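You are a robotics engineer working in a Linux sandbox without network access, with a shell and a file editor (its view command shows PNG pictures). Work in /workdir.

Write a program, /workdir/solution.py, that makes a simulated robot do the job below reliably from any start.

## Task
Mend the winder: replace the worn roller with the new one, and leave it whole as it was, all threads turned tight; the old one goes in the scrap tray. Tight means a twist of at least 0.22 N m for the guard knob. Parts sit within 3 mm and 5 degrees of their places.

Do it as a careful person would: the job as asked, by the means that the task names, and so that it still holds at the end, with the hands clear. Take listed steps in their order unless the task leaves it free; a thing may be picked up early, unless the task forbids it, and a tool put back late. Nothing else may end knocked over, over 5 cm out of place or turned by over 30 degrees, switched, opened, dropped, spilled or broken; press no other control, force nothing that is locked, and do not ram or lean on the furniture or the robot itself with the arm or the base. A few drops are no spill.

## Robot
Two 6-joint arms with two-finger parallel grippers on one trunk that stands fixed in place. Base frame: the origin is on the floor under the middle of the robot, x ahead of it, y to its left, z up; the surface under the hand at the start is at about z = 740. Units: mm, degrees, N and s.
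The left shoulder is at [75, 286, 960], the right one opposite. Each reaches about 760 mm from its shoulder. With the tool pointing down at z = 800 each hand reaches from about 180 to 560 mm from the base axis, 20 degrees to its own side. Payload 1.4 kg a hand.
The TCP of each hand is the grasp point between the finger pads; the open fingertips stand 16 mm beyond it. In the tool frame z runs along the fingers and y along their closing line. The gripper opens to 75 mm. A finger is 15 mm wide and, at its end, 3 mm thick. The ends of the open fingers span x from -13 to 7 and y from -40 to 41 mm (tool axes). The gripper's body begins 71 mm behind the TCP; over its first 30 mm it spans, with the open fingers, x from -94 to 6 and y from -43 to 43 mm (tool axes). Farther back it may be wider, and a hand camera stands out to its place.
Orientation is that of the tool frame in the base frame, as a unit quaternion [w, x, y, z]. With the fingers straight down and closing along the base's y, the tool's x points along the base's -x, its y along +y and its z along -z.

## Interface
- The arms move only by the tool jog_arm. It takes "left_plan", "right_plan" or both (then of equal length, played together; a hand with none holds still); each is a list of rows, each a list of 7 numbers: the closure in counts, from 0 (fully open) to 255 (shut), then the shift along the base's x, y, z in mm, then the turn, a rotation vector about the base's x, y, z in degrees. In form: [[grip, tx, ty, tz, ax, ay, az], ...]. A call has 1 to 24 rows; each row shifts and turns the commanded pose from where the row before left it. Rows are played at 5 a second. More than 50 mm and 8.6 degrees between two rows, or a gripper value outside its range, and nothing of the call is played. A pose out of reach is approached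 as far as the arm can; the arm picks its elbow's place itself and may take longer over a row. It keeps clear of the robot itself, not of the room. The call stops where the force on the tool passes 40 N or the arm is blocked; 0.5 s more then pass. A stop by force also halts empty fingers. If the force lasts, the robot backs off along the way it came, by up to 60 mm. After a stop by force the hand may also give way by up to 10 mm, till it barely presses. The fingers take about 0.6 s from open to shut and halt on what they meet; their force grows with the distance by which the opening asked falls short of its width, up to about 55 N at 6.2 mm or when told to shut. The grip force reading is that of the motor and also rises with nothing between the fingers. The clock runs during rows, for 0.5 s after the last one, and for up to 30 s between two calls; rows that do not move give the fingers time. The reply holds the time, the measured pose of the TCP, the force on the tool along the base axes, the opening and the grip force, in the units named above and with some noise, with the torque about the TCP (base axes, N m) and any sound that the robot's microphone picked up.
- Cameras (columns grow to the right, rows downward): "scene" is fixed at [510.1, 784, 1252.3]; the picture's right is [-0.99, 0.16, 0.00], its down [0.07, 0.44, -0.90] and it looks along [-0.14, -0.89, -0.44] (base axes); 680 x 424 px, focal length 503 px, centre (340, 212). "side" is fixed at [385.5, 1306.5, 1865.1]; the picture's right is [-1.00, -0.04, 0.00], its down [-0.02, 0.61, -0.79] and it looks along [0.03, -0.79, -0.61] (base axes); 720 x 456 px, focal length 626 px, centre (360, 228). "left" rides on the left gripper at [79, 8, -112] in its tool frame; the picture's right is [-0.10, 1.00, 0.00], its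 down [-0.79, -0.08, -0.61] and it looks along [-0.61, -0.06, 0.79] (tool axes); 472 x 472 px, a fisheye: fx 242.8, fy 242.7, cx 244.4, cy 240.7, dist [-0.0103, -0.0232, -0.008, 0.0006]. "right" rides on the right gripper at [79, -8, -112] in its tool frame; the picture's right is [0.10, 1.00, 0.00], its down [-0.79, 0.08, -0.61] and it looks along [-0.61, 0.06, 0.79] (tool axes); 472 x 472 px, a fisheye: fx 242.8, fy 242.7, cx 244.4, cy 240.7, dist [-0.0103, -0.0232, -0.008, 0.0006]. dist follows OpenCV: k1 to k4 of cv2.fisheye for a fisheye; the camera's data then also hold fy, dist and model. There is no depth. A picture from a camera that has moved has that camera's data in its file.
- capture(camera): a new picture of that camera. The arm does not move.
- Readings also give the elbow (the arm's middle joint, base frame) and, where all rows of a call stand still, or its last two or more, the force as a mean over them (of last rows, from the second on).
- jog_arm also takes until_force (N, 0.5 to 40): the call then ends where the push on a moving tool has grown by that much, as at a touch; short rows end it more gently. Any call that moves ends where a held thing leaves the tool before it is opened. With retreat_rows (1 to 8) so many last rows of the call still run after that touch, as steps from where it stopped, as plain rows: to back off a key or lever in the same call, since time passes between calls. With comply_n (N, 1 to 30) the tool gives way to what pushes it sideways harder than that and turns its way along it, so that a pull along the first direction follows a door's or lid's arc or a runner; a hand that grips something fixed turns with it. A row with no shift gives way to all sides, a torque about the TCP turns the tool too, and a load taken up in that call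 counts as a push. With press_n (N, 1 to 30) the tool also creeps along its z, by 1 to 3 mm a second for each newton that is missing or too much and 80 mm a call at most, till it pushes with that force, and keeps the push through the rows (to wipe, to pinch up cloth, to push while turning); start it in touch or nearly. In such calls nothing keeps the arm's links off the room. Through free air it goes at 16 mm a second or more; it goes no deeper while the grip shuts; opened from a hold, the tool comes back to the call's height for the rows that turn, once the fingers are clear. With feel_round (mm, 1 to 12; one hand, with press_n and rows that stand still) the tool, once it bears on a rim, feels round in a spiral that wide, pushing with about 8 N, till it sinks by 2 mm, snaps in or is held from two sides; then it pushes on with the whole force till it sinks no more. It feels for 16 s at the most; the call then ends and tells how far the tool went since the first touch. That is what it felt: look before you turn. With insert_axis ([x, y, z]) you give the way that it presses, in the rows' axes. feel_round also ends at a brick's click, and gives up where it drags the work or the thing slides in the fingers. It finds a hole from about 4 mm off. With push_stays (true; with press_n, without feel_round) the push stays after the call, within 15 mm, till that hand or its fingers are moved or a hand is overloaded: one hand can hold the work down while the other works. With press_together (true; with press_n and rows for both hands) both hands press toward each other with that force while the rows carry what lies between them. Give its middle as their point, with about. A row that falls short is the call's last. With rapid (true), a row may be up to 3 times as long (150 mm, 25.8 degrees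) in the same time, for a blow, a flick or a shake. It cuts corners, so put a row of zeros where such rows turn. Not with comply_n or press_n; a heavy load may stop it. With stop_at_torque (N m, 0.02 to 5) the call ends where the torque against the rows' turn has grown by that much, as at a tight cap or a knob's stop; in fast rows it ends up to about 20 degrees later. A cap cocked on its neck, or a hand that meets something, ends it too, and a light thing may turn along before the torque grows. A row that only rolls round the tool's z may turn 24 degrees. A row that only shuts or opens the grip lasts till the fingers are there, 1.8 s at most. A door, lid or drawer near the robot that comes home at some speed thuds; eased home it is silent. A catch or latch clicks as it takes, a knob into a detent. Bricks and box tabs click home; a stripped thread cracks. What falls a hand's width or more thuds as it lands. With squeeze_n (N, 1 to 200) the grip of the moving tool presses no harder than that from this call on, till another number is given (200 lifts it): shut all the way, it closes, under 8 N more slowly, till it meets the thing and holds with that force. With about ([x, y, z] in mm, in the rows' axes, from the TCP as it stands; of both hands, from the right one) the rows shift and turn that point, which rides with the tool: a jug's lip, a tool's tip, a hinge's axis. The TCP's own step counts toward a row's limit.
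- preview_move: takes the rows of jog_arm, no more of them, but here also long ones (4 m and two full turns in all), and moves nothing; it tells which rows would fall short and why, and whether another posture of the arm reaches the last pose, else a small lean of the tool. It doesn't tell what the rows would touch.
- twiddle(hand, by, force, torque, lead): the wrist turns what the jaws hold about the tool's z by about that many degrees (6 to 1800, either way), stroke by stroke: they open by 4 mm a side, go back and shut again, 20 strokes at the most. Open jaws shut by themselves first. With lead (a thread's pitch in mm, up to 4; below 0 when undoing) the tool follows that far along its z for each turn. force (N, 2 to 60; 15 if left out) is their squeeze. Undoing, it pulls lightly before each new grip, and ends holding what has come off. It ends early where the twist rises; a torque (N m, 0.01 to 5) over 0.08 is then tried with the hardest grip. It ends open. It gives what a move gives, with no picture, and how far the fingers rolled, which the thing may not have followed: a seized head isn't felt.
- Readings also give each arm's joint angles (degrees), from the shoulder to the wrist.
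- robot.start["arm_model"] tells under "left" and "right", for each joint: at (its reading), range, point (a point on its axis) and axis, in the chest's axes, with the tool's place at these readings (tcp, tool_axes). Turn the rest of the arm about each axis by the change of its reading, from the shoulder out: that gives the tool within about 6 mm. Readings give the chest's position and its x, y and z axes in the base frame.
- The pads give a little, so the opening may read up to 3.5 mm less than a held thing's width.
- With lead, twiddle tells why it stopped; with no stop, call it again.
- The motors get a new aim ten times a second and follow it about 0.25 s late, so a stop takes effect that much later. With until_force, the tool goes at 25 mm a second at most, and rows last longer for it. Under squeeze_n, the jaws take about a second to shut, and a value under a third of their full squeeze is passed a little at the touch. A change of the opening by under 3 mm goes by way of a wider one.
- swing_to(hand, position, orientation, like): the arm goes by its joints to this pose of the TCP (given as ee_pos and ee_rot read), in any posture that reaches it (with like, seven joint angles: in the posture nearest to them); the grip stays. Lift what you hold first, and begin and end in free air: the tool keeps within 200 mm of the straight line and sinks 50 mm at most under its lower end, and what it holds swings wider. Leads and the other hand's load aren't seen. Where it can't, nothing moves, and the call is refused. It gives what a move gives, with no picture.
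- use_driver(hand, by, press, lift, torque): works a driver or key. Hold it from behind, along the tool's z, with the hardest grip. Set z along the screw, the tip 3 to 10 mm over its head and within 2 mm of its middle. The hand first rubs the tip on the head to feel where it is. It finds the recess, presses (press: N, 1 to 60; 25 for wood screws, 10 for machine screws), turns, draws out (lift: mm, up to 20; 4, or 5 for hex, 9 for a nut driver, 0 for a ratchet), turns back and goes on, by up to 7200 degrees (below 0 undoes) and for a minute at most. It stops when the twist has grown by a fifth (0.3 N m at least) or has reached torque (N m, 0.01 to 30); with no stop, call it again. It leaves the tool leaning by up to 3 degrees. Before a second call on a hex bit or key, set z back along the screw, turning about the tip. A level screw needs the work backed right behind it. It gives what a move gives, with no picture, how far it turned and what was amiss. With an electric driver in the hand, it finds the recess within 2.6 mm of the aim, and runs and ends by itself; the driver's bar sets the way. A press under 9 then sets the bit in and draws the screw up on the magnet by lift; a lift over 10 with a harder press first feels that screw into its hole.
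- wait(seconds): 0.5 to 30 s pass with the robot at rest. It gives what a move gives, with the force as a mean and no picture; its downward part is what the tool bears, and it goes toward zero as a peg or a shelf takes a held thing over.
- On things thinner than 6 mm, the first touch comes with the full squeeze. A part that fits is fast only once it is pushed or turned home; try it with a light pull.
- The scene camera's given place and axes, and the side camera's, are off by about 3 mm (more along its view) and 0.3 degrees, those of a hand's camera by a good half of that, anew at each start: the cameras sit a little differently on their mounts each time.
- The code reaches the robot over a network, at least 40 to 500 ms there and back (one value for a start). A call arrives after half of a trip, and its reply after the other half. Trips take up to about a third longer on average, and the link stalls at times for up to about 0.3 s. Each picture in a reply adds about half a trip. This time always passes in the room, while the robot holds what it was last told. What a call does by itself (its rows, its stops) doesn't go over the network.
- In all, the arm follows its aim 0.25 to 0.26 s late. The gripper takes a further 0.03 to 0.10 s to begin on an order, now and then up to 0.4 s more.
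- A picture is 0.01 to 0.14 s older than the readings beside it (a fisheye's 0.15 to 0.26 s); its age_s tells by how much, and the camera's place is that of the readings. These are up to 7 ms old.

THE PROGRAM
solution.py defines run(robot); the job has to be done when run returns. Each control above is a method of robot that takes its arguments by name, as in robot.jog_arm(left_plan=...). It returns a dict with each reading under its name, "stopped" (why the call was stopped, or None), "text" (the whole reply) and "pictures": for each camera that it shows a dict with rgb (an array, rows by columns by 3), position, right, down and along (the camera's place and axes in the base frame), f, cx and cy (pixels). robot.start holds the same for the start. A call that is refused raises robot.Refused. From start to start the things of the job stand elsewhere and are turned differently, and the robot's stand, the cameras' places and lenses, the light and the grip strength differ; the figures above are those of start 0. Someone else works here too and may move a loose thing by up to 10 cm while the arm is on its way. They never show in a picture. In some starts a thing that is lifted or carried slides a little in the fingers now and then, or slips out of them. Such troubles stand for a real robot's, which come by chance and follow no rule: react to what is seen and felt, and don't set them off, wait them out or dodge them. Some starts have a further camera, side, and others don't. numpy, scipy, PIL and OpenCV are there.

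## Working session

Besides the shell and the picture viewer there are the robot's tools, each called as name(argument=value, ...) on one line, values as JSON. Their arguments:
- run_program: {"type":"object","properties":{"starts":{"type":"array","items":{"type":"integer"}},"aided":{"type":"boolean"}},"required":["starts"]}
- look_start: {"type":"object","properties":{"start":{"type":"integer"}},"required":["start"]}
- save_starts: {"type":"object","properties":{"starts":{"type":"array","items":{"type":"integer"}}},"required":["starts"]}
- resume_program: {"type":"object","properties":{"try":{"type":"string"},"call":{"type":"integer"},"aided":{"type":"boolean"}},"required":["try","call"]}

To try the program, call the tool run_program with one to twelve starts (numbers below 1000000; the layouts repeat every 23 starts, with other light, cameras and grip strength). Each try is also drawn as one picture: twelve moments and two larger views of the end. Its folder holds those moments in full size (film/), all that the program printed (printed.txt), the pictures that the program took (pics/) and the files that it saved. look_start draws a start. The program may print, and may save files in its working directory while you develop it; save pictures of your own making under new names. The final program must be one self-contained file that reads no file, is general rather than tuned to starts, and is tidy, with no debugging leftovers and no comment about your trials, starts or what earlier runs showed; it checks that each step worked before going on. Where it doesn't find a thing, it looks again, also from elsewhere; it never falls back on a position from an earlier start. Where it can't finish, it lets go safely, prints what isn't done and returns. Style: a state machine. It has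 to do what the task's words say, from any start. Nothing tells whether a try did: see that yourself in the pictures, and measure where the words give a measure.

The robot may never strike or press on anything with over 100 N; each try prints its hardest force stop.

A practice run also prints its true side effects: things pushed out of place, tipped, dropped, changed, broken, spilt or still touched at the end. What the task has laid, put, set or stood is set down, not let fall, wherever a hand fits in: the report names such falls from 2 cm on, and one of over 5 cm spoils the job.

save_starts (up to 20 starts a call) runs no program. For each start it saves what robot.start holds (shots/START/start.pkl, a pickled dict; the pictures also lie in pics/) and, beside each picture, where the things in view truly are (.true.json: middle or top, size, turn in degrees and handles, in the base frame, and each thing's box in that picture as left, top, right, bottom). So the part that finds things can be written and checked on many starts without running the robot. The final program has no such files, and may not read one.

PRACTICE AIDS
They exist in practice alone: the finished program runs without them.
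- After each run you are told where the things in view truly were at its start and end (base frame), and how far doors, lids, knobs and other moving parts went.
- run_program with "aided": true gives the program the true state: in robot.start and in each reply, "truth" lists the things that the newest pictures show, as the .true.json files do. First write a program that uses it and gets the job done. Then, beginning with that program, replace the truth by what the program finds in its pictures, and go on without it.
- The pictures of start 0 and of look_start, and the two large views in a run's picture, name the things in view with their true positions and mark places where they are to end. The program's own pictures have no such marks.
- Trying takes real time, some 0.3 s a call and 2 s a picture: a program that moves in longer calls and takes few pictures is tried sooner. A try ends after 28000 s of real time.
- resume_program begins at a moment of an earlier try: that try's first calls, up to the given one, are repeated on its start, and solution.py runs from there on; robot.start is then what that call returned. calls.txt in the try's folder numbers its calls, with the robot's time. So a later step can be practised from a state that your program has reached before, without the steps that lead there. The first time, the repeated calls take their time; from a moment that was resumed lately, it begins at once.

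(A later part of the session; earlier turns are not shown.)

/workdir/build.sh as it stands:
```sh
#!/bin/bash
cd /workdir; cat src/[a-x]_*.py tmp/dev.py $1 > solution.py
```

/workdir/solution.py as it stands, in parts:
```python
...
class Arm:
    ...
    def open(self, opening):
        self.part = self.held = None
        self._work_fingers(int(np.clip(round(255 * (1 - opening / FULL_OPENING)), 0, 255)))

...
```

run_program(starts=[61,62,64,65,66,67,68,73,77,80,81,83])

```text
start 61: the program ran to its end; ended at 1001 s after 383 calls; force stops 0; side effects: none; picture: runs/032_start61/film.png
truly, at the start (base frame, mm): roller middle [404.0, -462.0, 752.0], turned 161.0 degrees; idler wheel middle [508.0, -100.0, 795.0], turned -90.0 degrees; roller guard middle [485.0, -122.0, 833.0], turned -90.0 degrees; guard knob middle [485.0, -155.0, 838.0], turned -90.0 degrees; worn roller middle [463.0, -100.0, 795.0], turned -90.0 degrees; scrap tray top [485.0, 190.0, 744.0], turned 0.0 degrees; scrap tray middle [485.0, 190.0, 754.0], turned 0.0 degrees
truly, at the end (base frame, mm): roller middle [462.0, -100.0, 795.0], turned 161.0 degrees; idler wheel middle [508.0, -100.0, 795.0], turned -90.0 degrees; spacer collar middle [463.0, -99.0, 814.0], turned -21.0 degrees; spacer collar middle [508.0, -100.0, 814.0], turned -90.0 degrees; roller guard middle [485.0, -122.0, 833.0], turned -90.0 degrees; guard knob middle [485.0, -155.0, 838.0], turned -44.0 degrees; worn roller middle [482.0, 192.0, 756.0], turned 0.0 degrees; scrap tray top [485.0, 190.0, 744.0], turned 0.0 degrees; scrap tray middle [485.0, 190.0, 754.0], turned 0.0 degrees
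The winder is mended.

start 62: the program ran to its end; ended at 787 s after 374 calls; force stops 0; side effects: none; picture: runs/032_start62/film.png
truly, at the start (base frame, mm): roller middle [334.0, -202.0, 752.0], turned -23.0 degrees; idler wheel middle [458.0, -50.0, 795.0], turned -90.0 degrees; spacer collar middle [413.0, -50.0, 814.0], turned -90.0 degrees; spacer collar middle [458.0, -50.0, 814.0], turned -90.0 degrees; roller guard middle [435.0, -72.0, 833.0], turned -90.0 degrees; guard knob middle [435.0, -105.0, 838.0], turned -90.0 degrees; worn roller middle [413.0, -50.0, 795.0], turned -90.0 degrees; scrap tray top [435.0, 240.0, 744.0], turned 0.0 degrees; scrap tray middle [435.0, 240.0, 754.0], turned 0.0 degrees
truly, at the end (base frame, mm): roller middle [413.0, -50.0, 795.0], turned 29.0 degrees; idler wheel middle [458.0, -50.0, 795.0], turned -90.0 degrees; spacer collar middle [412.0, -50.0, 814.0], turned -142.0 degrees; spacer collar middle [458.0, -50.0, 814.0], turned -90.0 degrees; roller guard middle [435.0, -71.0, 833.0], turned -90.0 degrees; guard knob middle [435.0, -105.0, 838.0], turned -44.0 degrees; worn roller middle [433.0, 241.0, 756.0], turned 0.0 degrees; scrap tray top [435.0, 240.0, 744.0], turned 0.0 degrees; scrap tray middle [435.0, 240.0, 754.0], turned 0.0 degrees; leaflet middle [733.0, -91.0, 873.0], turned -98.0 degrees
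The winder is mended.

start 64: the program ran to its end; ended at 782 s after 365 calls; force stops 0; side effects: none; picture: runs/032_start64/film.png
truly, at the start (base frame, mm): roller middle [397.0, -433.0, 752.0], turned 142.0 degrees; idler wheel middle [508.0, -150.0, 795.0], turned -90.0 degrees; spacer collar middle [463.0, -150.0, 814.0], turned -90.0 degrees; spacer collar middle [508.0, -150.0, 814.0], turned -90.0 degrees; roller guard middle [485.0, -172.0, 833.0], turned -90.0 degrees; guard knob middle [485.0, -205.0, 838.0], turned -90.0 degrees; worn roller middle [463.0, -150.0, 795.0], turned -90.0 degrees; scrap tray top [485.0, 140.0, 744.0], turned 0.0 degrees; scrap tray middle [485.0, 140.0, 754.0], turned 0.0 degrees
truly, at the end (base frame, mm): roller middle [462.0, -150.0, 795.0], turned 142.0 degrees; idler wheel middle [508.0, -150.0, 795.0], turned -90.0 degrees; spacer collar middle [463.0, -150.0, 814.0], turned -20.0 degrees; spacer collar middle [508.0, -150.0, 814.0], turned -90.0 degrees; roller guard middle [486.0, -172.0, 833.0], turned -90.0 degrees; guard knob middle [485.0, -205.0, 838.0], turned -51.0 degrees; worn roller middle [482.0, 142.0, 756.0], turned -12.0 degrees; scrap tray top [485.0, 140.0, 744.0], turned 0.0 degrees; scrap tray middle [485.0, 140.0, 754.0], turned 0.0 degrees
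The winder is mended.

start 65: the program ran to its end; ended at 788 s after 389 calls; force stops 0; side effects: none; picture: runs/032_start65/film.png
truly, at the start (base frame, mm): roller middle [409.0, -379.0, 752.0], turned 76.0 degrees; idler wheel middle [508.0, -100.0, 795.0], turned -90.0 degrees; roller guard middle [485.0, -122.0, 833.0], turned -90.0 degrees; guard knob middle [485.0, -155.0, 838.0], turned -90.0 degrees; worn roller middle [463.0, -100.0, 795.0], turned -90.0 degrees; scrap tray top [485.0, 190.0, 744.0], turned 0.0 degrees; scrap tray middle [485.0, 190.0, 754.0], turned 0.0 degrees
truly, at the end (base frame, mm): roller middle [462.0, -100.0, 795.0], turned 83.0 degrees; idler wheel middle [508.0, -100.0, 795.0], turned -90.0 degrees; spacer collar middle [462.0, -100.0, 814.0], turned -19.0 degrees; spacer collar middle [508.0, -100.0, 814.0], turned -90.0 degrees; roller guard middle [486.0, -122.0, 833.0], turned -89.0 degrees; guard knob middle [485.0, -155.0, 838.0], turned -46.0 degrees; worn roller middle [484.0, 189.0, 756.0], turned 79.0 degrees; scrap tray top [485.0, 190.0, 744.0], turned 0.0 degrees; scrap tray middle [485.0, 190.0, 754.0], turned 0.0 degrees; leaflet middle [805.0, -60.0, 873.0], turned -88.0 degrees
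The winder is mended.

start 66: the program ran to its end; ended at 796 s after 371 calls; force stops 0; side effects: none; picture: runs/032_start66/film.png
truly, at the start (base frame, mm): roller middle [439.0, -385.0, 752.0], turned -103.0 degrees; idler wheel middle [458.0, -50.0, 795.0], turned -90.0 degrees; spacer collar middle [413.0, -50.0, 814.0], turned -90.0 degrees; spacer collar middle [458.0, -50.0, 814.0], turned -90.0 degrees; roller guard middle [435.0, -72.0, 833.0], turned -90.0 degrees; guard knob middle [435.0, -105.0, 838.0], turned -90.0 degrees; worn roller middle [413.0, -50.0, 795.0], turned -90.0 degrees; scrap tray top [435.0, 240.0, 744.0], turned 0.0 degrees; scrap tray middle [435.0, 240.0, 754.0], turned 0.0 degrees; leaflet middle [642.0, -147.0, 873.0], turned -101.0 degrees
truly, at the end (base frame, mm): roller middle [412.0, -50.0, 795.0], turned -103.0 degrees; idler wheel middle [458.0, -50.0, 795.0], turned -90.0 degrees; spacer collar middle [412.0, -50.0, 814.0], turned -96.0 degrees; spacer collar middle [458.0, -50.0, 814.0], turned -90.0 degrees; roller guard middle [435.0, -71.0, 833.0], turned -90.0 degrees; guard knob middle [435.0, -105.0, 838.0], turned -43.0 degrees; worn roller middle [433.0, 240.0, 756.0], turned -51.0 degrees; scrap tray top [435.0, 240.0, 744.0], turned 0.0 degrees; scrap tray middle [435.0, 240.0, 754.0], turned 0.0 degrees; leaflet middle [642.0, -147.0, 873.0], turned -101.0 degrees
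The winder is mended.

start 67: the program ran to its end; ended at 762 s after 375 calls; force stops 0; side effects: none; picture: runs/032_start67/film.png
truly, at the start (base frame, mm): roller middle [249.0, -155.0, 752.0], turned 25.0 degrees; idler wheel middle [408.0, -150.0, 795.0], turned -90.0 degrees; spacer collar middle [363.0, -150.0, 814.0], turned -90.0 degrees; roller guard middle [385.0, -172.0, 833.0], turned -90.0 degrees; guard knob middle [385.0, -205.0, 838.0], turned -90.0 degrees; worn roller middle [363.0, -150.0, 795.0], turned -90.0 degrees; scrap tray top [385.0, 140.0, 744.0], turned 0.0 degrees; scrap tray middle [385.0, 140.0, 754.0], turned 0.0 degrees
truly, at the end (base frame, mm): roller middle [362.0, -150.0, 795.0], turned -45.0 degrees; idler wheel middle [408.0, -150.0, 795.0], turned -90.0 degrees; spacer collar middle [363.0, -150.0, 814.0], turned -83.0 degrees; spacer collar middle [408.0, -150.0, 814.0], turned -90.0 degrees; roller guard middle [386.0, -172.0, 833.0], turned -90.0 degrees; guard knob middle [385.0, -205.0, 838.0], turned -43.0 degrees; worn roller middle [383.0, 140.0, 756.0], turned 40.0 degrees; scrap tray top [385.0, 140.0, 744.0], turned 0.0 degrees; scrap tray middle [385.0, 140.0, 754.0], turned 0.0 degrees
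The winder is mended.

start 68: the program ran to its end; ended at 808 s after 394 calls; force stops 0; side effects: none; picture: runs/032_start68/film.png
truly, at the start (base frame, mm): roller middle [297.0, -307.0, 752.0], turned 78.0 degrees; idler wheel middle [458.0, -150.0, 795.0], turned -90.0 degrees; roller guard middle [435.0, -172.0, 833.0], turned -90.0 degrees; guard knob middle [435.0, -205.0, 838.0], turned -90.0 degrees; worn roller middle [413.0, -150.0, 795.0], turned -90.0 degrees; scrap tray top [435.0, 140.0, 744.0], turned 0.0 degrees; scrap tray middle [435.0, 140.0, 754.0], turned 0.0 degrees; leaflet middle [659.0, -179.0, 873.0], turned -92.0 degrees
truly, at the end (base frame, mm): roller middle [412.0, -150.0, 795.0], turned 68.0 degrees; idler wheel middle [458.0, -150.0, 795.0], turned -90.0 degrees; spacer collar middle [457.0, -150.0, 814.0], turned -90.0 degrees; roller guard middle [436.0, -171.0, 833.0], turned -90.0 degrees; guard knob middle [435.0, -205.0, 838.0], turned 160.0 degrees; worn roller middle [434.0, 139.0, 756.0], turned -15.0 degrees; scrap tray top [435.0, 140.0, 744.0], turned 0.0 degrees; scrap tray middle [435.0, 140.0, 754.0], turned 0.0 degrees; leaflet middle [659.0, -179.0, 873.0], turned -92.0 degrees
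The winder is mended.

start 73: the program ran to its end; ended at 975 s after 440 calls; force stops 0; side effects: none; picture: runs/032_start73/film.png
truly, at the start (base frame, mm): roller middle [583.0, -31.0, 752.0], turned 155.0 degrees; idler wheel middle [508.0, -100.0, 795.0], turned -90.0 degrees; roller guard middle [485.0, -122.0, 833.0], turned -90.0 degrees; guard knob middle [485.0, -155.0, 838.0], turned -90.0 degrees; worn roller middle [463.0, -100.0, 795.0], turned -90.0 degrees; scrap tray top [485.0, 190.0, 744.0], turned 0.0 degrees; scrap tray middle [485.0, 190.0, 754.0], turned 0.0 degrees
truly, at the end (base frame, mm): roller middle [463.0, -100.0, 795.0], turned 146.0 degrees; idler wheel middle [508.0, -100.0, 795.0], turned -90.0 degrees; spacer collar middle [508.0, -100.0, 814.0], turned -90.0 degrees; roller guard middle [486.0, -121.0, 833.0], turned -90.0 degrees; guard knob middle [485.0, -155.0, 838.0], turned 175.0 degrees; worn roller middle [485.0, 190.0, 756.0], turned -9.0 degrees; scrap tray top [485.0, 190.0, 744.0], turned 0.0 degrees; scrap tray middle [485.0, 190.0, 754.0], turned 0.0 degrees
The winder is mended.

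start 77: the program ran to its end; ended at 1059 s after 429 calls; force stops 0; side effects: none; picture: runs/032_start77/film.png
truly, at the start (base frame, mm): roller middle [266.0, 12.0, 752.0], turned -24.0 degrees; idler wheel middle [408.0, -50.0, 795.0], turned -90.0 degrees; spacer collar middle [363.0, -50.0, 814.0], turned -90.0 degrees; spacer collar middle [408.0, -50.0, 814.0], turned -90.0 degrees; roller guard middle [385.0, -72.0, 833.0], turned -90.0 degrees; guard knob middle [385.0, -105.0, 838.0], turned -90.0 degrees; worn roller middle [363.0, -50.0, 795.0], turned -90.0 degrees; scrap tray top [385.0, 240.0, 744.0], turned 0.0 degrees; scrap tray middle [385.0, 240.0, 754.0], turned 0.0 degrees
truly, at the end (base frame, mm): roller middle [363.0, -50.0, 795.0], turned -104.0 degrees; idler wheel middle [407.0, -50.0, 795.0], turned -90.0 degrees; spacer collar middle [362.0, -50.0, 814.0], turned -85.0 degrees; spacer collar middle [407.0, -50.0, 814.0], turned -90.0 degrees; roller guard middle [386.0, -71.0, 833.0], turned -90.0 degrees; guard knob middle [385.0, -105.0, 838.0], turned -49.0 degrees; worn roller middle [382.0, 239.0, 756.0], turned 89.0 degrees; scrap tray top [385.0, 240.0, 744.0], turned 0.0 degrees; scrap tray middle [385.0, 240.0, 754.0], turned 0.0 degrees
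fit_collar: the collar does not go over its pin
The winder is mended.

start 80: the program ran to its end; ended at 789 s after 378 calls; force stops 0; side effects: none; picture: runs/032_start80/film.png
truly, at the start (base frame, mm): roller middle [572.0, -385.0, 752.0], turned -8.0 degrees; idler wheel middle [508.0, -50.0, 795.0], turned -90.0 degrees; roller guard middle [485.0, -72.0, 833.0], turned -90.0 degrees; guard knob middle [485.0, -105.0, 838.0], turned -90.0 degrees; worn roller middle [463.0, -50.0, 795.0], turned -90.0 degrees; scrap tray top [485.0, 240.0, 744.0], turned 0.0 degrees; scrap tray middle [485.0, 240.0, 754.0], turned 0.0 degrees
truly, at the end (base frame, mm): roller middle [462.0, -50.0, 795.0], turned -9.0 degrees; idler wheel middle [508.0, -50.0, 795.0], turned -90.0 degrees; spacer collar middle [463.0, -49.0, 814.0], turned -28.0 degrees; spacer collar middle [508.0, -50.0, 814.0], turned -90.0 degrees; roller guard middle [484.0, -71.0, 833.0], turned -90.0 degrees; guard knob middle [485.0, -105.0, 838.0], turned 121.0 degrees; worn roller middle [483.0, 240.0, 756.0], turned -90.0 degrees; scrap tray top [485.0, 240.0, 744.0], turned 0.0 degrees; scrap tray middle [485.0, 240.0, 754.0], turned 0.0 degrees; leaflet middle [767.0, -16.0, 873.0], turned -109.0 degrees
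The winder is mended.

start 81: the program ran to its end; ended at 788 s after 380 calls; force stops 0; side effects: none; picture: runs/032_start81/film.png
truly, at the start (base frame, mm): roller middle [579.0, -334.0, 752.0], turned 159.0 degrees; idler wheel middle [508.0, -50.0, 795.0], turned -90.0 degrees; roller guard middle [485.0, -72.0, 833.0], turned -90.0 degrees; guard knob middle [485.0, -105.0, 838.0], turned -90.0 degrees; worn roller middle [463.0, -50.0, 795.0], turned -90.0 degrees; scrap tray top [485.0, 240.0, 744.0], turned 0.0 degrees; scrap tray middle [485.0, 240.0, 754.0], turned 0.0 degrees
truly, at the end (base frame, mm): roller middle [462.0, -50.0, 795.0], turned 164.0 degrees; idler wheel middle [508.0, -50.0, 795.0], turned -90.0 degrees; spacer collar middle [462.0, -50.0, 814.0], turned -21.0 degrees; spacer collar middle [508.0, -50.0, 814.0], turned -90.0 degrees; roller guard middle [486.0, -72.0, 833.0], turned -90.0 degrees; guard knob middle [485.0, -105.0, 838.0], turned -46.0 degrees; worn roller middle [484.0, 241.0, 756.0], turned -90.0 degrees; scrap tray top [485.0, 240.0, 744.0], turned 0.0 degrees; scrap tray middle [485.0, 240.0, 754.0], turned 0.0 degrees; leaflet middle [747.0, -25.0, 873.0], turned -86.0 degrees
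The winder is mended.

start 83: the program ran to its end; ended at 789 s after 389 calls; force stops 0; side effects: none; picture: runs/032_start83/film.png
truly, at the start (base frame, mm): roller middle [584.0, -85.0, 752.0], turned 28.0 degrees; idler wheel middle [508.0, -50.0, 795.0], turned -90.0 degrees; roller guard middle [485.0, -72.0, 833.0], turned -90.0 degrees; guard knob middle [485.0, -105.0, 838.0], turned -90.0 degrees; worn roller middle [463.0, -50.0, 795.0], turned -90.0 degrees; scrap tray top [485.0, 240.0, 744.0], turned 0.0 degrees; scrap tray middle [485.0, 240.0, 754.0], turned 0.0 degrees
truly, at the end (base frame, mm): roller middle [462.0, -50.0, 795.0], turned 37.0 degrees; idler wheel middle [508.0, -50.0, 795.0], turned -90.0 degrees; spacer collar middle [462.0, -49.0, 814.0], turned -90.0 degrees; spacer collar middle [508.0, -50.0, 814.0], turned -90.0 degrees; roller guard middle [486.0, -71.0, 833.0], turned -90.0 degrees; guard knob middle [485.0, -105.0, 838.0], turned -43.0 degrees; worn roller middle [485.0, 240.0, 756.0], turned -27.0 degrees; scrap tray top [485.0, 240.0, 744.0], turned 0.0 degrees; scrap tray middle [485.0, 240.0, 754.0], turned 0.0 degrees; leaflet middle [759.0, -94.0, 873.0], turned -98.0 degrees
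The winder is mended.
```

```bash
cd /workdir && cmp solution.py old/final_032.py && echo same && ls runs | tail -14 && ls runs/032_start68 && ls runs/032_start68/pics | grep png | tail -40 | tr '\n' ' ' && for d in runs/032_*; do echo "$d: $(cat $d/printed.txt | tr '\n' '|')"; done; head -5 runs/032_start68/calls.txt | cut -c1-200
```

```text
same
031_start56
031_start60
032_start61
032_start62
032_start64
032_start65
032_start66
032_start67
032_start68
032_start73
032_start77
032_start80
032_start81
032_start83
calls.txt
film
film.png
pics
printed.txt
solution.py
195_right.png 200_left.png 202_left.png 206_left.png 208_left.png 213_left.png 214_left.png 220_left.png 225_right.png 227_right.png 230_right.png 232_right.png 235_right.png 237_right.png 245_right.png 250_right.png 252_right.png 256_right.png 258_right.png 261_right.png 263_right.png 278_right.png 282_right.png 284_right.png 287_right.png 290_right.png 293_right.png 295_right.png 300_right.png 313_right.png 317_right.png 319_right.png 322_right.png 324_right.png 329_right.png 331_right.png 353_right.png 380_right.png 399_right.png 443_right.png runs/032_start61: The winder is mended.|
runs/032_start62: The winder is mended.|
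runs/032_start64: The winder is mended.|
runs/032_start65: The winder is mended.|
runs/032_start66: The winder is mended.|
runs/032_start67: The winder is mended.|
runs/032_start68: The winder is mended.|
runs/032_start73: The winder is mended.|
runs/032_start77: fit_collar: the collar does not go over its pin|The winder is mended.|
runs/032_start80: The winder is mended.|
runs/032_start81: The winder is mended.|
runs/032_start83: The winder is mended.|
1 0.8 s swing_to
2 1.6 s swing_to
3 1.6 s capture
4 5.1 s jog_arm
5 5.1 s capture
```

```bash
cd /workdir && python - <<'E'
import cv2,glob,numpy as np
rows=[]
for r,sl in (('032_start68',slice(-21,-12)),('032_start73',slice(-30,-12,2))):
    fs=sorted(glob.glob(f'runs/{r}/pics/*_right.png'))[sl]
    ims=[]
    for f in fs:
        im=cv2.resize(cv2.imread(f)[90:330,120:360],None,fx=0.9,fy=0.9,interpolation=cv2.INTER_AREA); cv2.putText(im,f[-13:-10],(3,16),0,0.55,(0,255,255),2); ims.append(im)
    rows.append(np.hstack(ims))
cv2.imwrite('tmp/o.png',np.vstack(rows))
E
```

```text
(no output)
```

View /workdir/tmp/o.png

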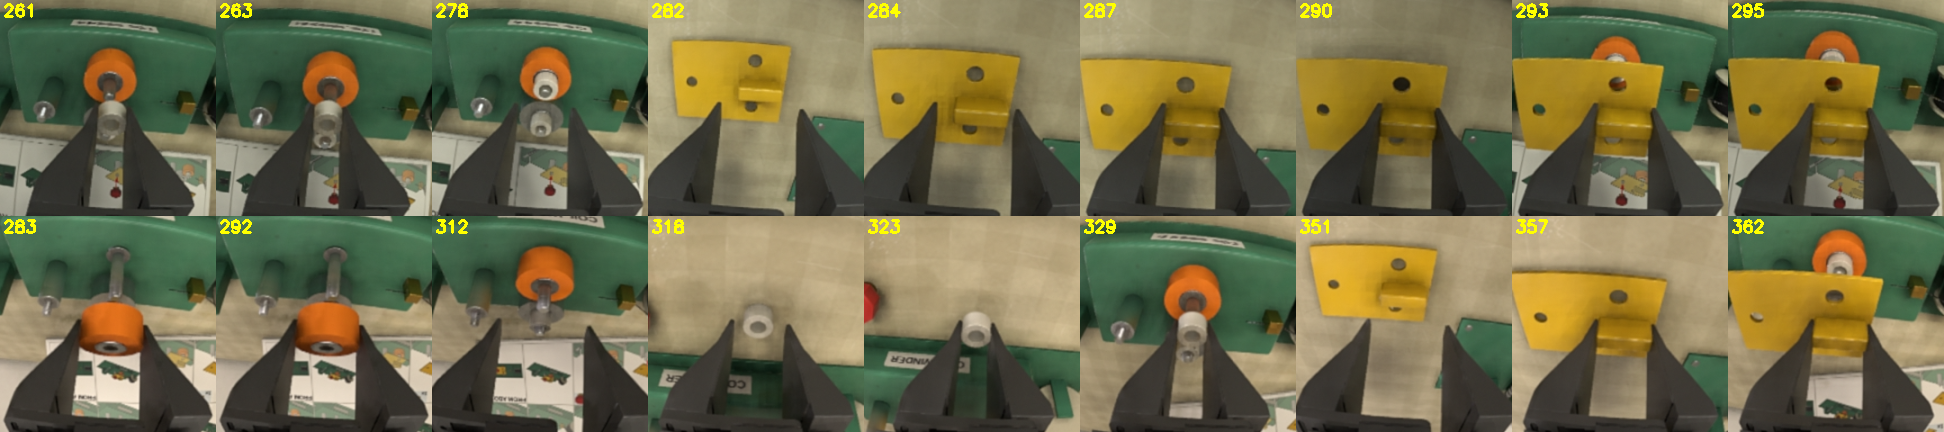

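```bash
cd /workdir && python - <<'E'
import cv2,glob,numpy as np
fs=sorted(glob.glob('runs/032_start77/pics/*_right.png'))
print([f[-13:-10] for f in fs])
fs=[f for f in fs if 215<int(f[-13:-10])<385][:36]
ims=[]
for f in fs:
    im=cv2.imread(f)[130:320,150:340].copy(); cv2.putText(im,f[-13:-10],(3,16),0,0.55,(0,255,255),2); ims.append(im)
while len(ims)%9: ims.append(ims[0]*0)
cv2.imwrite('tmp/o.png',np.vstack([np.hstack(ims[i:i+9]) for i in range(0,len(ims),9)]))
E
```

```text
['000', '008', '009', '014', '016', '021', '052', '080', '107', '118', '125', '129', '131', '135', '137', '140', '147', '152', '154', '157', '159', '163', '169', '175', '177', '180', '182', '187', '193', '226', '228', '232', '235', '238', '240', '244', '246', '250', '252', '259', '265', '267', '271', '273', '276', '278', '283', '285', '290', '292', '296', '298', '303', '305', '309', '311', '321', '327', '330', '332', '336', '338', '342', '344', '349', '351', '358', '363', '365', '368', '370', '373', '375', '378', '394', '398', '400', '403', '405', '410', '412', '433', '451', '469', '481']
```

View /workdir/tmp/o.png

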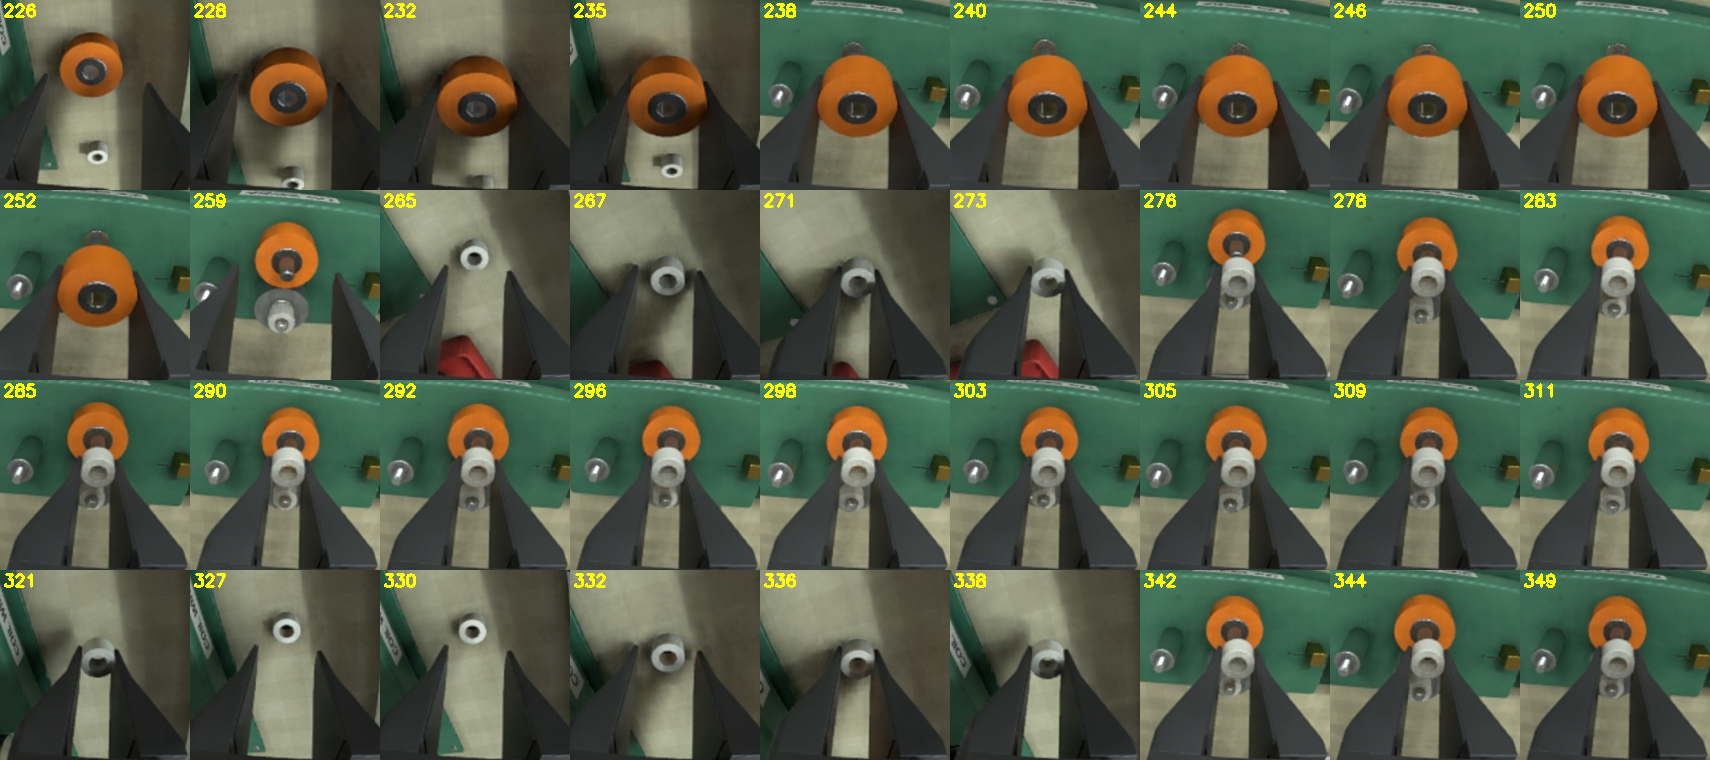

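```bash
cd /workdir && sed -i 's/^SEED=.*/SEED=1/' tmp/edrop.py && ./build.sh tmp/edrop.py && python -c "import ast;ast.parse(open('solution.py').read())"
```

```text
(no output)
```

run_program(starts=[0,1,2,3,6,9,11,16], aided=true)

```text
start 0: the program ran to its end; ended at 327 s after 146 calls; force stops 0; side effects: none; picture: runs/033_start0/film.png
truly, at the start (base frame, mm): roller middle [389.0, -334.0, 752.0], turned -133.0 degrees; idler wheel middle [458.0, -50.0, 795.0], turned -90.0 degrees; roller guard middle [435.0, -72.0, 833.0], turned -90.0 degrees; guard knob middle [435.0, -105.0, 838.0], turned -90.0 degrees; worn roller middle [413.0, -50.0, 795.0], turned -90.0 degrees; scrap tray top [435.0, 240.0, 744.0], turned 0.0 degrees; scrap tray middle [435.0, 240.0, 754.0], turned 0.0 degrees
truly, at the end (base frame, mm): roller middle [389.0, -334.0, 752.0], turned -133.0 degrees; idler wheel middle [458.0, -50.0, 795.0], turned -90.0 degrees; spacer collar middle [413.0, -50.0, 814.0], turned -90.0 degrees; roller guard middle [435.0, -72.0, 833.0], turned -90.0 degrees; guard knob middle [416.0, -112.0, 838.0], turned 70.0 degrees; worn roller middle [413.0, -50.0, 795.0], turned -90.0 degrees; scrap tray top [435.0, 240.0, 744.0], turned 0.0 degrees; scrap tray middle [435.0, 240.0, 754.0], turned 0.0 degrees; leaflet middle [726.0, 11.0, 873.0], turned -110.0 degrees
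------------------------------------------------------------------------------------------------------------------------------------------------------------------------------------------------------------------------------------------------------------------------------------------------------------------------------------------------------------------------------------------------------------------------------------------------------------------------------------------------------------------------------------------------------------------------------------------------------------------------------------------------------------------------------------------------------------------------------------------------------------------------------------------------------------------------------------------------------------------------------------------------------------------------------------------------------------------------------------------------------------------------------------------------------------------------------------------------------------------------------------------------------------------------------------------------------------------------------------------------------------------------------------------------------------------------------------------------------------------------------------------------------------------------------------------------------------------------------------------------------------------------------------------------------------------------------------------------------------------------------------------------------------------------------------------------------------------------------------------------------------------------------------------------------------------------------------------------------------------------------------------------------------------------------------------------------------------------------------------------------------------------------------------------------------------------------------------------------------------------------------------------------------------------------------------------------------------------------------------------------------------------------------------------------------------------------------------------------------------------------------------------------------------------------------------------------------------------------------------------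---------------------------------------------------------------------------------------------------

start 1: the program ran to its end; ended at 1165 s after 574 calls; force stops 0; side effects: guard knob is still touched; picture: runs/033_start1/film.png
truly, at the start (base frame, mm): roller middle [412.0, -441.0, 752.0], turned -65.0 degrees; idler wheel middle [508.0, -100.0, 795.0], turned -90.0 degrees; spacer collar middle [463.0, -100.0, 814.0], turned -90.0 degrees; roller guard middle [485.0, -122.0, 833.0], turned -90.0 degrees; guard knob middle [485.0, -155.0, 838.0], turned -90.0 degrees; worn roller middle [463.0, -100.0, 795.0], turned -90.0 degrees; scrap tray top [485.0, 190.0, 744.0], turned 0.0 degrees; scrap tray middle [485.0, 190.0, 754.0], turned 0.0 degrees; leaflet middle [689.0, -157.0, 873.0], turned -84.0 degrees
truly, at the end (base frame, mm): roller middle [462.0, -100.0, 795.0], turned 91.0 degrees; idler wheel middle [508.0, -100.0, 795.0], turned -90.0 degrees; spacer collar middle [462.0, -100.0, 814.0], turned -116.0 degrees; spacer collar middle [508.0, -100.0, 814.0], turned -90.0 degrees; roller guard middle [486.0, -121.0, 833.0], turned -90.0 degrees; guard knob middle [485.0, -155.0, 845.0], turned -171.0 degrees; worn roller middle [487.0, 190.0, 756.0], turned 147.0 degrees; scrap tray top [485.0, 190.0, 744.0], turned 0.0 degrees; leaflet middle [689.0, -157.0, 873.0], turned -84.0 degrees; scrap tray middle [485.0, 190.0, 754.0], turned 0.0 degrees
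------------------------------------------------------------------------------------------------------------------------------------------------------------------------------------------------------------------------------------------------------------------------------------------------------------------------------------------------------------------------------------------------------------------------------------------------------------------------------------------------------------------------------------------------------------------------------------------------------------------------------------------------------------------------------------------------------------------------------------------------------------------------------------------------------------------------------------------------------------------------------------------------------------------------------------------------------------------------------------------------------------------------------------------------------------------------------------------------------------------------------------------------------------------------------------------------------------------------------------------------------------------------------------------------------------------------------------------------------------------------------------------------------------------------------------------------------------------------------------------------------------------------------------------------------------------------------------------------------------------------------------------------------------------------------------------------------------------------------------------------------------------------------------------------------------------------------------------------------------------------------------------------------------------------------------------------------------------------------------------------------------------------------------------------------------------------------------------------------------------------------------------------------------------------------------------------------------------------------------------------------------------------------------------------------------------------------------------------------------------------------------------------------------------------------------------------------------------------------------------------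---------------------------------------------------------------------------------------------------

start 2: the program ran to its end; ended at 604 s after 254 calls; force stops 0; side effects: none; picture: runs/033_start2/film.png
truly, at the start (base frame, mm): roller middle [378.0, -388.0, 752.0], turned 96.0 degrees; idler wheel middle [458.0, -100.0, 795.0], turned -90.0 degrees; roller guard middle [435.0, -122.0, 833.0], turned -90.0 degrees; guard knob middle [435.0, -155.0, 838.0], turned -90.0 degrees; worn roller middle [413.0, -100.0, 795.0], turned -90.0 degrees; scrap tray top [435.0, 190.0, 744.0], turned 0.0 degrees; scrap tray middle [435.0, 190.0, 754.0], turned 0.0 degrees
truly, at the end (base frame, mm): roller middle [378.0, -388.0, 752.0], turned 96.0 degrees; idler wheel middle [458.0, -100.0, 795.0], turned -90.0 degrees; spacer collar middle [412.0, -100.0, 814.0], turned -90.0 degrees; roller guard middle [435.0, -122.0, 833.0], turned -89.0 degrees; guard knob middle [42.0, -200.0, 61.0], turned -99.0 degrees; worn roller middle [412.0, -100.0, 795.0], turned -90.0 degrees; scrap tray top [435.0, 190.0, 744.0], turned 0.0 degrees; leaflet middle [698.0, 13.0, 873.0], turned -75.0 degrees; scrap tray middle [435.0, 190.0, 754.0], turned 0.0 degrees
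------------------------------------------------------------------------------------------------------------------------------------------------------------------------------------------------------------------------------------------------------------------------------------------------------------------------------------------------------------------------------------------------------------------------------------------------------------------------------------------------------------------------------------------------------------------------------------------------------------------------------------------------------------------------------------------------------------------------------------------------------------------------------------------------------------------------------------------------------------------------------------------------------------------------------------------------------------------------------------------------------------------------------------------------------------------------------------------------------------------------------------------------------------------------------------------------------------------------------------------------------------------------------------------------------------------------------------------------------------------------------------------------------------------------------------------------------------------------------------------------------------------------------------------------------------------------------------------------------------------------------------------------------------------------------------------------------------------------------------------------------------------------------------------------------------------------------------------------------------------------------------------------------------------------------------------------------------------------------------------------------------------------------------------------------------------------------------------------------------------------------------------------------------------------------------------------------------------------------------------------------------------------------------------------------------------------------------------------------------------------------------------------------------------------------------------------------------------------------------------------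---------------------------------------------------------------------------------------------------

start 3: the program ran to its end; ended at 330 s after 140 calls; force stops 0; side effects: none; picture: runs/033_start3/film.png
truly, at the start (base frame, mm): roller middle [480.0, -476.0, 752.0], turned 67.0 degrees; idler wheel middle [458.0, -150.0, 795.0], turned -90.0 degrees; spacer collar middle [413.0, -150.0, 814.0], turned -90.0 degrees; spacer collar middle [458.0, -150.0, 814.0], turned -90.0 degrees; roller guard middle [435.0, -172.0, 833.0], turned -90.0 degrees; guard knob middle [435.0, -205.0, 838.0], turned -90.0 degrees; worn roller middle [413.0, -150.0, 795.0], turned -90.0 degrees; scrap tray top [435.0, 140.0, 744.0], turned 0.0 degrees; scrap tray middle [435.0, 140.0, 754.0], turned 0.0 degrees; leaflet middle [692.0, -244.0, 873.0], turned -81.0 degrees
truly, at the end (base frame, mm): roller middle [480.0, -476.0, 752.0], turned 67.0 degrees; idler wheel middle [458.0, -150.0, 795.0], turned -90.0 degrees; spacer collar middle [412.0, -150.0, 814.0], turned -90.0 degrees; spacer collar middle [458.0, -150.0, 814.0], turned -90.0 degrees; roller guard middle [435.0, -172.0, 833.0], turned -90.0 degrees; guard knob middle [419.0, -213.0, 838.0], turned 55.0 degrees; worn roller middle [412.0, -150.0, 795.0], turned -90.0 degrees; scrap tray top [435.0, 140.0, 744.0], turned 0.0 degrees; leaflet middle [692.0, -244.0, 873.0], turned -81.0 degrees; scrap tray middle [435.0, 140.0, 754.0], turned 0.0 degrees
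------------------------------------------------------------------------------------------------------------------------------------------------------------------------------------------------------------------------------------------------------------------------------------------------------------------------------------------------------------------------------------------------------------------------------------------------------------------------------------------------------------------------------------------------------------------------------------------------------------------------------------------------------------------------------------------------------------------------------------------------------------------------------------------------------------------------------------------------------------------------------------------------------------------------------------------------------------------------------------------------------------------------------------------------------------------------------------------------------------------------------------------------------------------------------------------------------------------------------------------------------------------------------------------------------------------------------------------------------------------------------------------------------------------------------------------------------------------------------------------------------------------------------------------------------------------------------------------------------------------------------------------------------------------------------------------------------------------------------------------------------------------------------------------------------------------------------------------------------------------------------------------------------------------------------------------------------------------------------------------------------------------------------------------------------------------------------------------------------------------------------------------------------------------------------------------------------------------------------------------------------------------------------------------------------------------------------------------------------------------------------------------------------------------------------------------------------------------------------------------------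---------------------------------------------------------------------------------------------------

start 6: the program ran to its end; ended at 820 s after 412 calls; force stops 0; side effects: none; picture: runs/033_start6/film.png
truly, at the start (base frame, mm): roller middle [354.0, -427.0, 752.0], turned -75.0 degrees; idler wheel middle [508.0, -150.0, 795.0], turned -90.0 degrees; spacer collar middle [463.0, -150.0, 814.0], turned -90.0 degrees; spacer collar middle [508.0, -150.0, 814.0], turned -90.0 degrees; roller guard middle [485.0, -172.0, 833.0], turned -90.0 degrees; guard knob middle [485.0, -205.0, 838.0], turned -90.0 degrees; worn roller middle [463.0, -150.0, 795.0], turned -90.0 degrees; scrap tray top [485.0, 140.0, 744.0], turned 0.0 degrees; scrap tray middle [485.0, 140.0, 754.0], turned 0.0 degrees
truly, at the end (base frame, mm): roller middle [462.0, -150.0, 795.0], turned -49.0 degrees; idler wheel middle [507.0, -150.0, 795.0], turned -90.0 degrees; spacer collar middle [463.0, -150.0, 814.0], turned -34.0 degrees; spacer collar middle [507.0, -150.0, 814.0], turned -89.0 degrees; roller guard middle [605.0, -177.0, 754.0], turned -112.0 degrees; guard knob middle [362.0, -199.0, 753.0], turned -105.0 degrees; worn roller middle [482.0, 142.0, 756.0], turned -15.0 degrees; scrap tray top [485.0, 140.0, 744.0], turned 0.0 degrees; leaflet middle [768.0, -212.0, 873.0], turned -93.0 degrees; scrap tray middle [485.0, 140.0, 754.0], turned 0.0 degrees
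------------------------------------------------------------------------------------------------------------------------------------------------------------------------------------------------------------------------------------------------------------------------------------------------------------------------------------------------------------------------------------------------------------------------------------------------------------------------------------------------------------------------------------------------------------------------------------------------------------------------------------------------------------------------------------------------------------------------------------------------------------------------------------------------------------------------------------------------------------------------------------------------------------------------------------------------------------------------------------------------------------------------------------------------------------------------------------------------------------------------------------------------------------------------------------------------------------------------------------------------------------------------------------------------------------------------------------------------------------------------------------------------------------------------------------------------------------------------------------------------------------------------------------------------------------------------------------------------------------------------------------------------------------------------------------------------------------------------------------------------------------------------------------------------------------------------------------------------------------------------------------------------------------------------------------------------------------------------------------------------------------------------------------------------------------------------------------------------------------------------------------------------------------------------------------------------------------------------------------------------------------------------------------------------------------------------------------------------------------------------------------------------------------------------------------------------------------------------------------------------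---------------------------------------------------------------------------------------------------

start 9: the program ran to its end; ended at 1165 s after 540 calls; force stops 0; side effects: guard knob is still touched; picture: runs/033_start9/film.png
truly, at the start (base frame, mm): roller middle [431.0, -280.0, 752.0], turned 74.0 degrees; idler wheel middle [457.0, 0.0, 795.0], turned -90.0 degrees; spacer collar middle [413.0, 0.0, 814.0], turned -90.0 degrees; spacer collar middle [458.0, 0.0, 814.0], turned -90.0 degrees; roller guard middle [435.0, -22.0, 833.0], turned -90.0 degrees; guard knob middle [435.0, -55.0, 838.0], turned -90.0 degrees; worn roller middle [413.0, 0.0, 795.0], turned -90.0 degrees; scrap tray top [435.0, 290.0, 744.0], turned 0.0 degrees; scrap tray middle [435.0, 290.0, 754.0], turned 0.0 degrees
truly, at the end (base frame, mm): roller middle [413.0, 0.0, 795.0], turned 41.0 degrees; idler wheel middle [457.0, 0.0, 795.0], turned -90.0 degrees; spacer collar middle [457.0, 0.0, 814.0], turned -90.0 degrees; roller guard middle [436.0, -21.0, 833.0], turned -89.0 degrees; guard knob middle [435.0, -55.0, 845.0], turned -24.0 degrees; worn roller middle [435.0, 290.0, 756.0], turned -104.0 degrees; scrap tray top [435.0, 290.0, 744.0], turned 0.0 degrees; scrap tray middle [435.0, 290.0, 754.0], turned 0.0 degrees; leaflet middle [794.0, 79.0, 873.0], turned -88.0 degrees
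------------------------------------------------------------------------------------------------------------------------------------------------------------------------------------------------------------------------------------------------------------------------------------------------------------------------------------------------------------------------------------------------------------------------------------------------------------------------------------------------------------------------------------------------------------------------------------------------------------------------------------------------------------------------------------------------------------------------------------------------------------------------------------------------------------------------------------------------------------------------------------------------------------------------------------------------------------------------------------------------------------------------------------------------------------------------------------------------------------------------------------------------------------------------------------------------------------------------------------------------------------------------------------------------------------------------------------------------------------------------------------------------------------------------------------------------------------------------------------------------------------------------------------------------------------------------------------------------------------------------------------------------------------------------------------------------------------------------------------------------------------------------------------------------------------------------------------------------------------------------------------------------------------------------------------------------------------------------------------------------------------------------------------------------------------------------------------------------------------------------------------------------------------------------------------------------------------------------------------------------------------------------------------------------------------------------------------------------------------------------------------------------------------------------------------------------------------------------------------------------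---------------------------------------------------------------------------------------------------

start 11: the program ran to its end; ended at 697 s after 265 calls; force stops 0; side effects: guard knob on the floor; picture: runs/033_start11/film.png
truly, at the start (base frame, mm): roller middle [572.0, -385.0, 752.0], turned -8.0 degrees; idler wheel middle [508.0, -50.0, 795.0], turned -90.0 degrees; roller guard middle [485.0, -72.0, 833.0], turned -90.0 degrees; guard knob middle [485.0, -105.0, 838.0], turned -90.0 degrees; worn roller middle [463.0, -50.0, 795.0], turned -90.0 degrees; scrap tray top [485.0, 240.0, 744.0], turned 0.0 degrees; scrap tray middle [485.0, 240.0, 754.0], turned 0.0 degrees
truly, at the end (base frame, mm): roller middle [572.0, -385.0, 752.0], turned -8.0 degrees; idler wheel middle [508.0, -50.0, 795.0], turned -90.0 degrees; spacer collar middle [463.0, -50.0, 814.0], turned -90.0 degrees; roller guard middle [485.0, -72.0, 833.0], turned -90.0 degrees; guard knob middle [317.0, -524.0, 17.0], turned -33.0 degrees; worn roller middle [463.0, -50.0, 795.0], turned -90.0 degrees; scrap tray top [485.0, 240.0, 744.0], turned 0.0 degrees; leaflet middle [767.0, -16.0, 873.0], turned -109.0 degrees; scrap tray middle [485.0, 240.0, 754.0], turned 0.0 degrees
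------------------------------------------------------------------------------------------------------------------------------------------------------------------------------------------------------------------------------------------------------------------------------------------------------------------------------------------------------------------------------------------------------------------------------------------------------------------------------------------------------------------------------------------------------------------------------------------------------------------------------------------------------------------------------------------------------------------------------------------------------------------------------------------------------------------------------------------------------------------------------------------------------------------------------------------------------------------------------------------------------------------------------------------------------------------------------------------------------------------------------------------------------------------------------------------------------------------------------------------------------------------------------------------------------------------------------------------------------------------------------------------------------------------------------------------------------------------------------------------------------------------------------------------------------------------------------------------------------------------------------------------------------------------------------------------------------------------------------------------------------------------------------------------------------------------------------------------------------------------------------------------------------------------------------------------------------------------------------------------------------------------------------------------------------------------------------------------------------------------------------------------------------------------------------------------------------------------------------------------------------------------------------------------------------------------------------------------------------------------------------------------------------------------------------------------------------------------------------------------------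---------------------------------------------------------------------------------------------------

start 16: the program ran to its end; ended at 816 s after 410 calls; force stops 0; side effects: guard knob is still touched; picture: runs/033_start16/film.png
truly, at the start (base frame, mm): roller middle [334.0, -202.0, 752.0], turned -23.0 degrees; idler wheel middle [458.0, -50.0, 795.0], turned -90.0 degrees; spacer collar middle [413.0, -50.0, 814.0], turned -90.0 degrees; spacer collar middle [458.0, -50.0, 814.0], turned -90.0 degrees; roller guard middle [435.0, -72.0, 833.0], turned -90.0 degrees; guard knob middle [435.0, -105.0, 838.0], turned -90.0 degrees; worn roller middle [413.0, -50.0, 795.0], turned -90.0 degrees; scrap tray top [435.0, 240.0, 744.0], turned 0.0 degrees; scrap tray middle [435.0, 240.0, 754.0], turned 0.0 degrees
truly, at the end (base frame, mm): roller middle [413.0, -50.0, 795.0], turned -30.0 degrees; idler wheel middle [458.0, -50.0, 795.0], turned -90.0 degrees; spacer collar middle [412.0, -50.0, 814.0], turned -19.0 degrees; spacer collar middle [458.0, -50.0, 814.0], turned -90.0 degrees; roller guard middle [436.0, -72.0, 833.0], turned -90.0 degrees; guard knob middle [435.0, -105.0, 845.0], turned -104.0 degrees; worn roller middle [436.0, 241.0, 756.0], turned 79.0 degrees; scrap tray top [435.0, 240.0, 744.0], turned 0.0 degrees; scrap tray middle [435.0, 240.0, 754.0], turned 0.0 degrees; leaflet middle [733.0, -91.0, 873.0], turned -98.0 degrees
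------------------------------------------------------------------------------------------------------------------------------------------------------------------------------------------------------------------------------------------------------------------------------------------------------------------------------------------------------------------------------------------------------------------------------------------------------------------------------------------------------------------------------------------------------------------------------------------------------------------------------------------------------------------------------------------------------------------------------------------------------------------------------------------------------------------------------------------------------------------------------------------------------------------------------------------------------------------------------------------------------------------------------------------------------------------------------------------------------------------------------------------------------------------------------------------------------------------------------------------------------------------------------------------------------------------------------------------------------------------------------------------------------------------------------------------------------------------------------------------------------------------------------------------------------------------------------------------------------------------------------------------------------------------------------------------------------------------------------------------------------------------------------------------------------------------------------------------------------------------------------------------------------------------------------------------------------------------------------------------------------------------------------------------------------------------------------------------------------------------------------------------------------------------------------------------------------------------------------------------------------------------------------------------------------------------------------------------------------------------------------------------------------------------------------------------------------------------------------------------------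---------------------------------------------------------------------------------------------------
```

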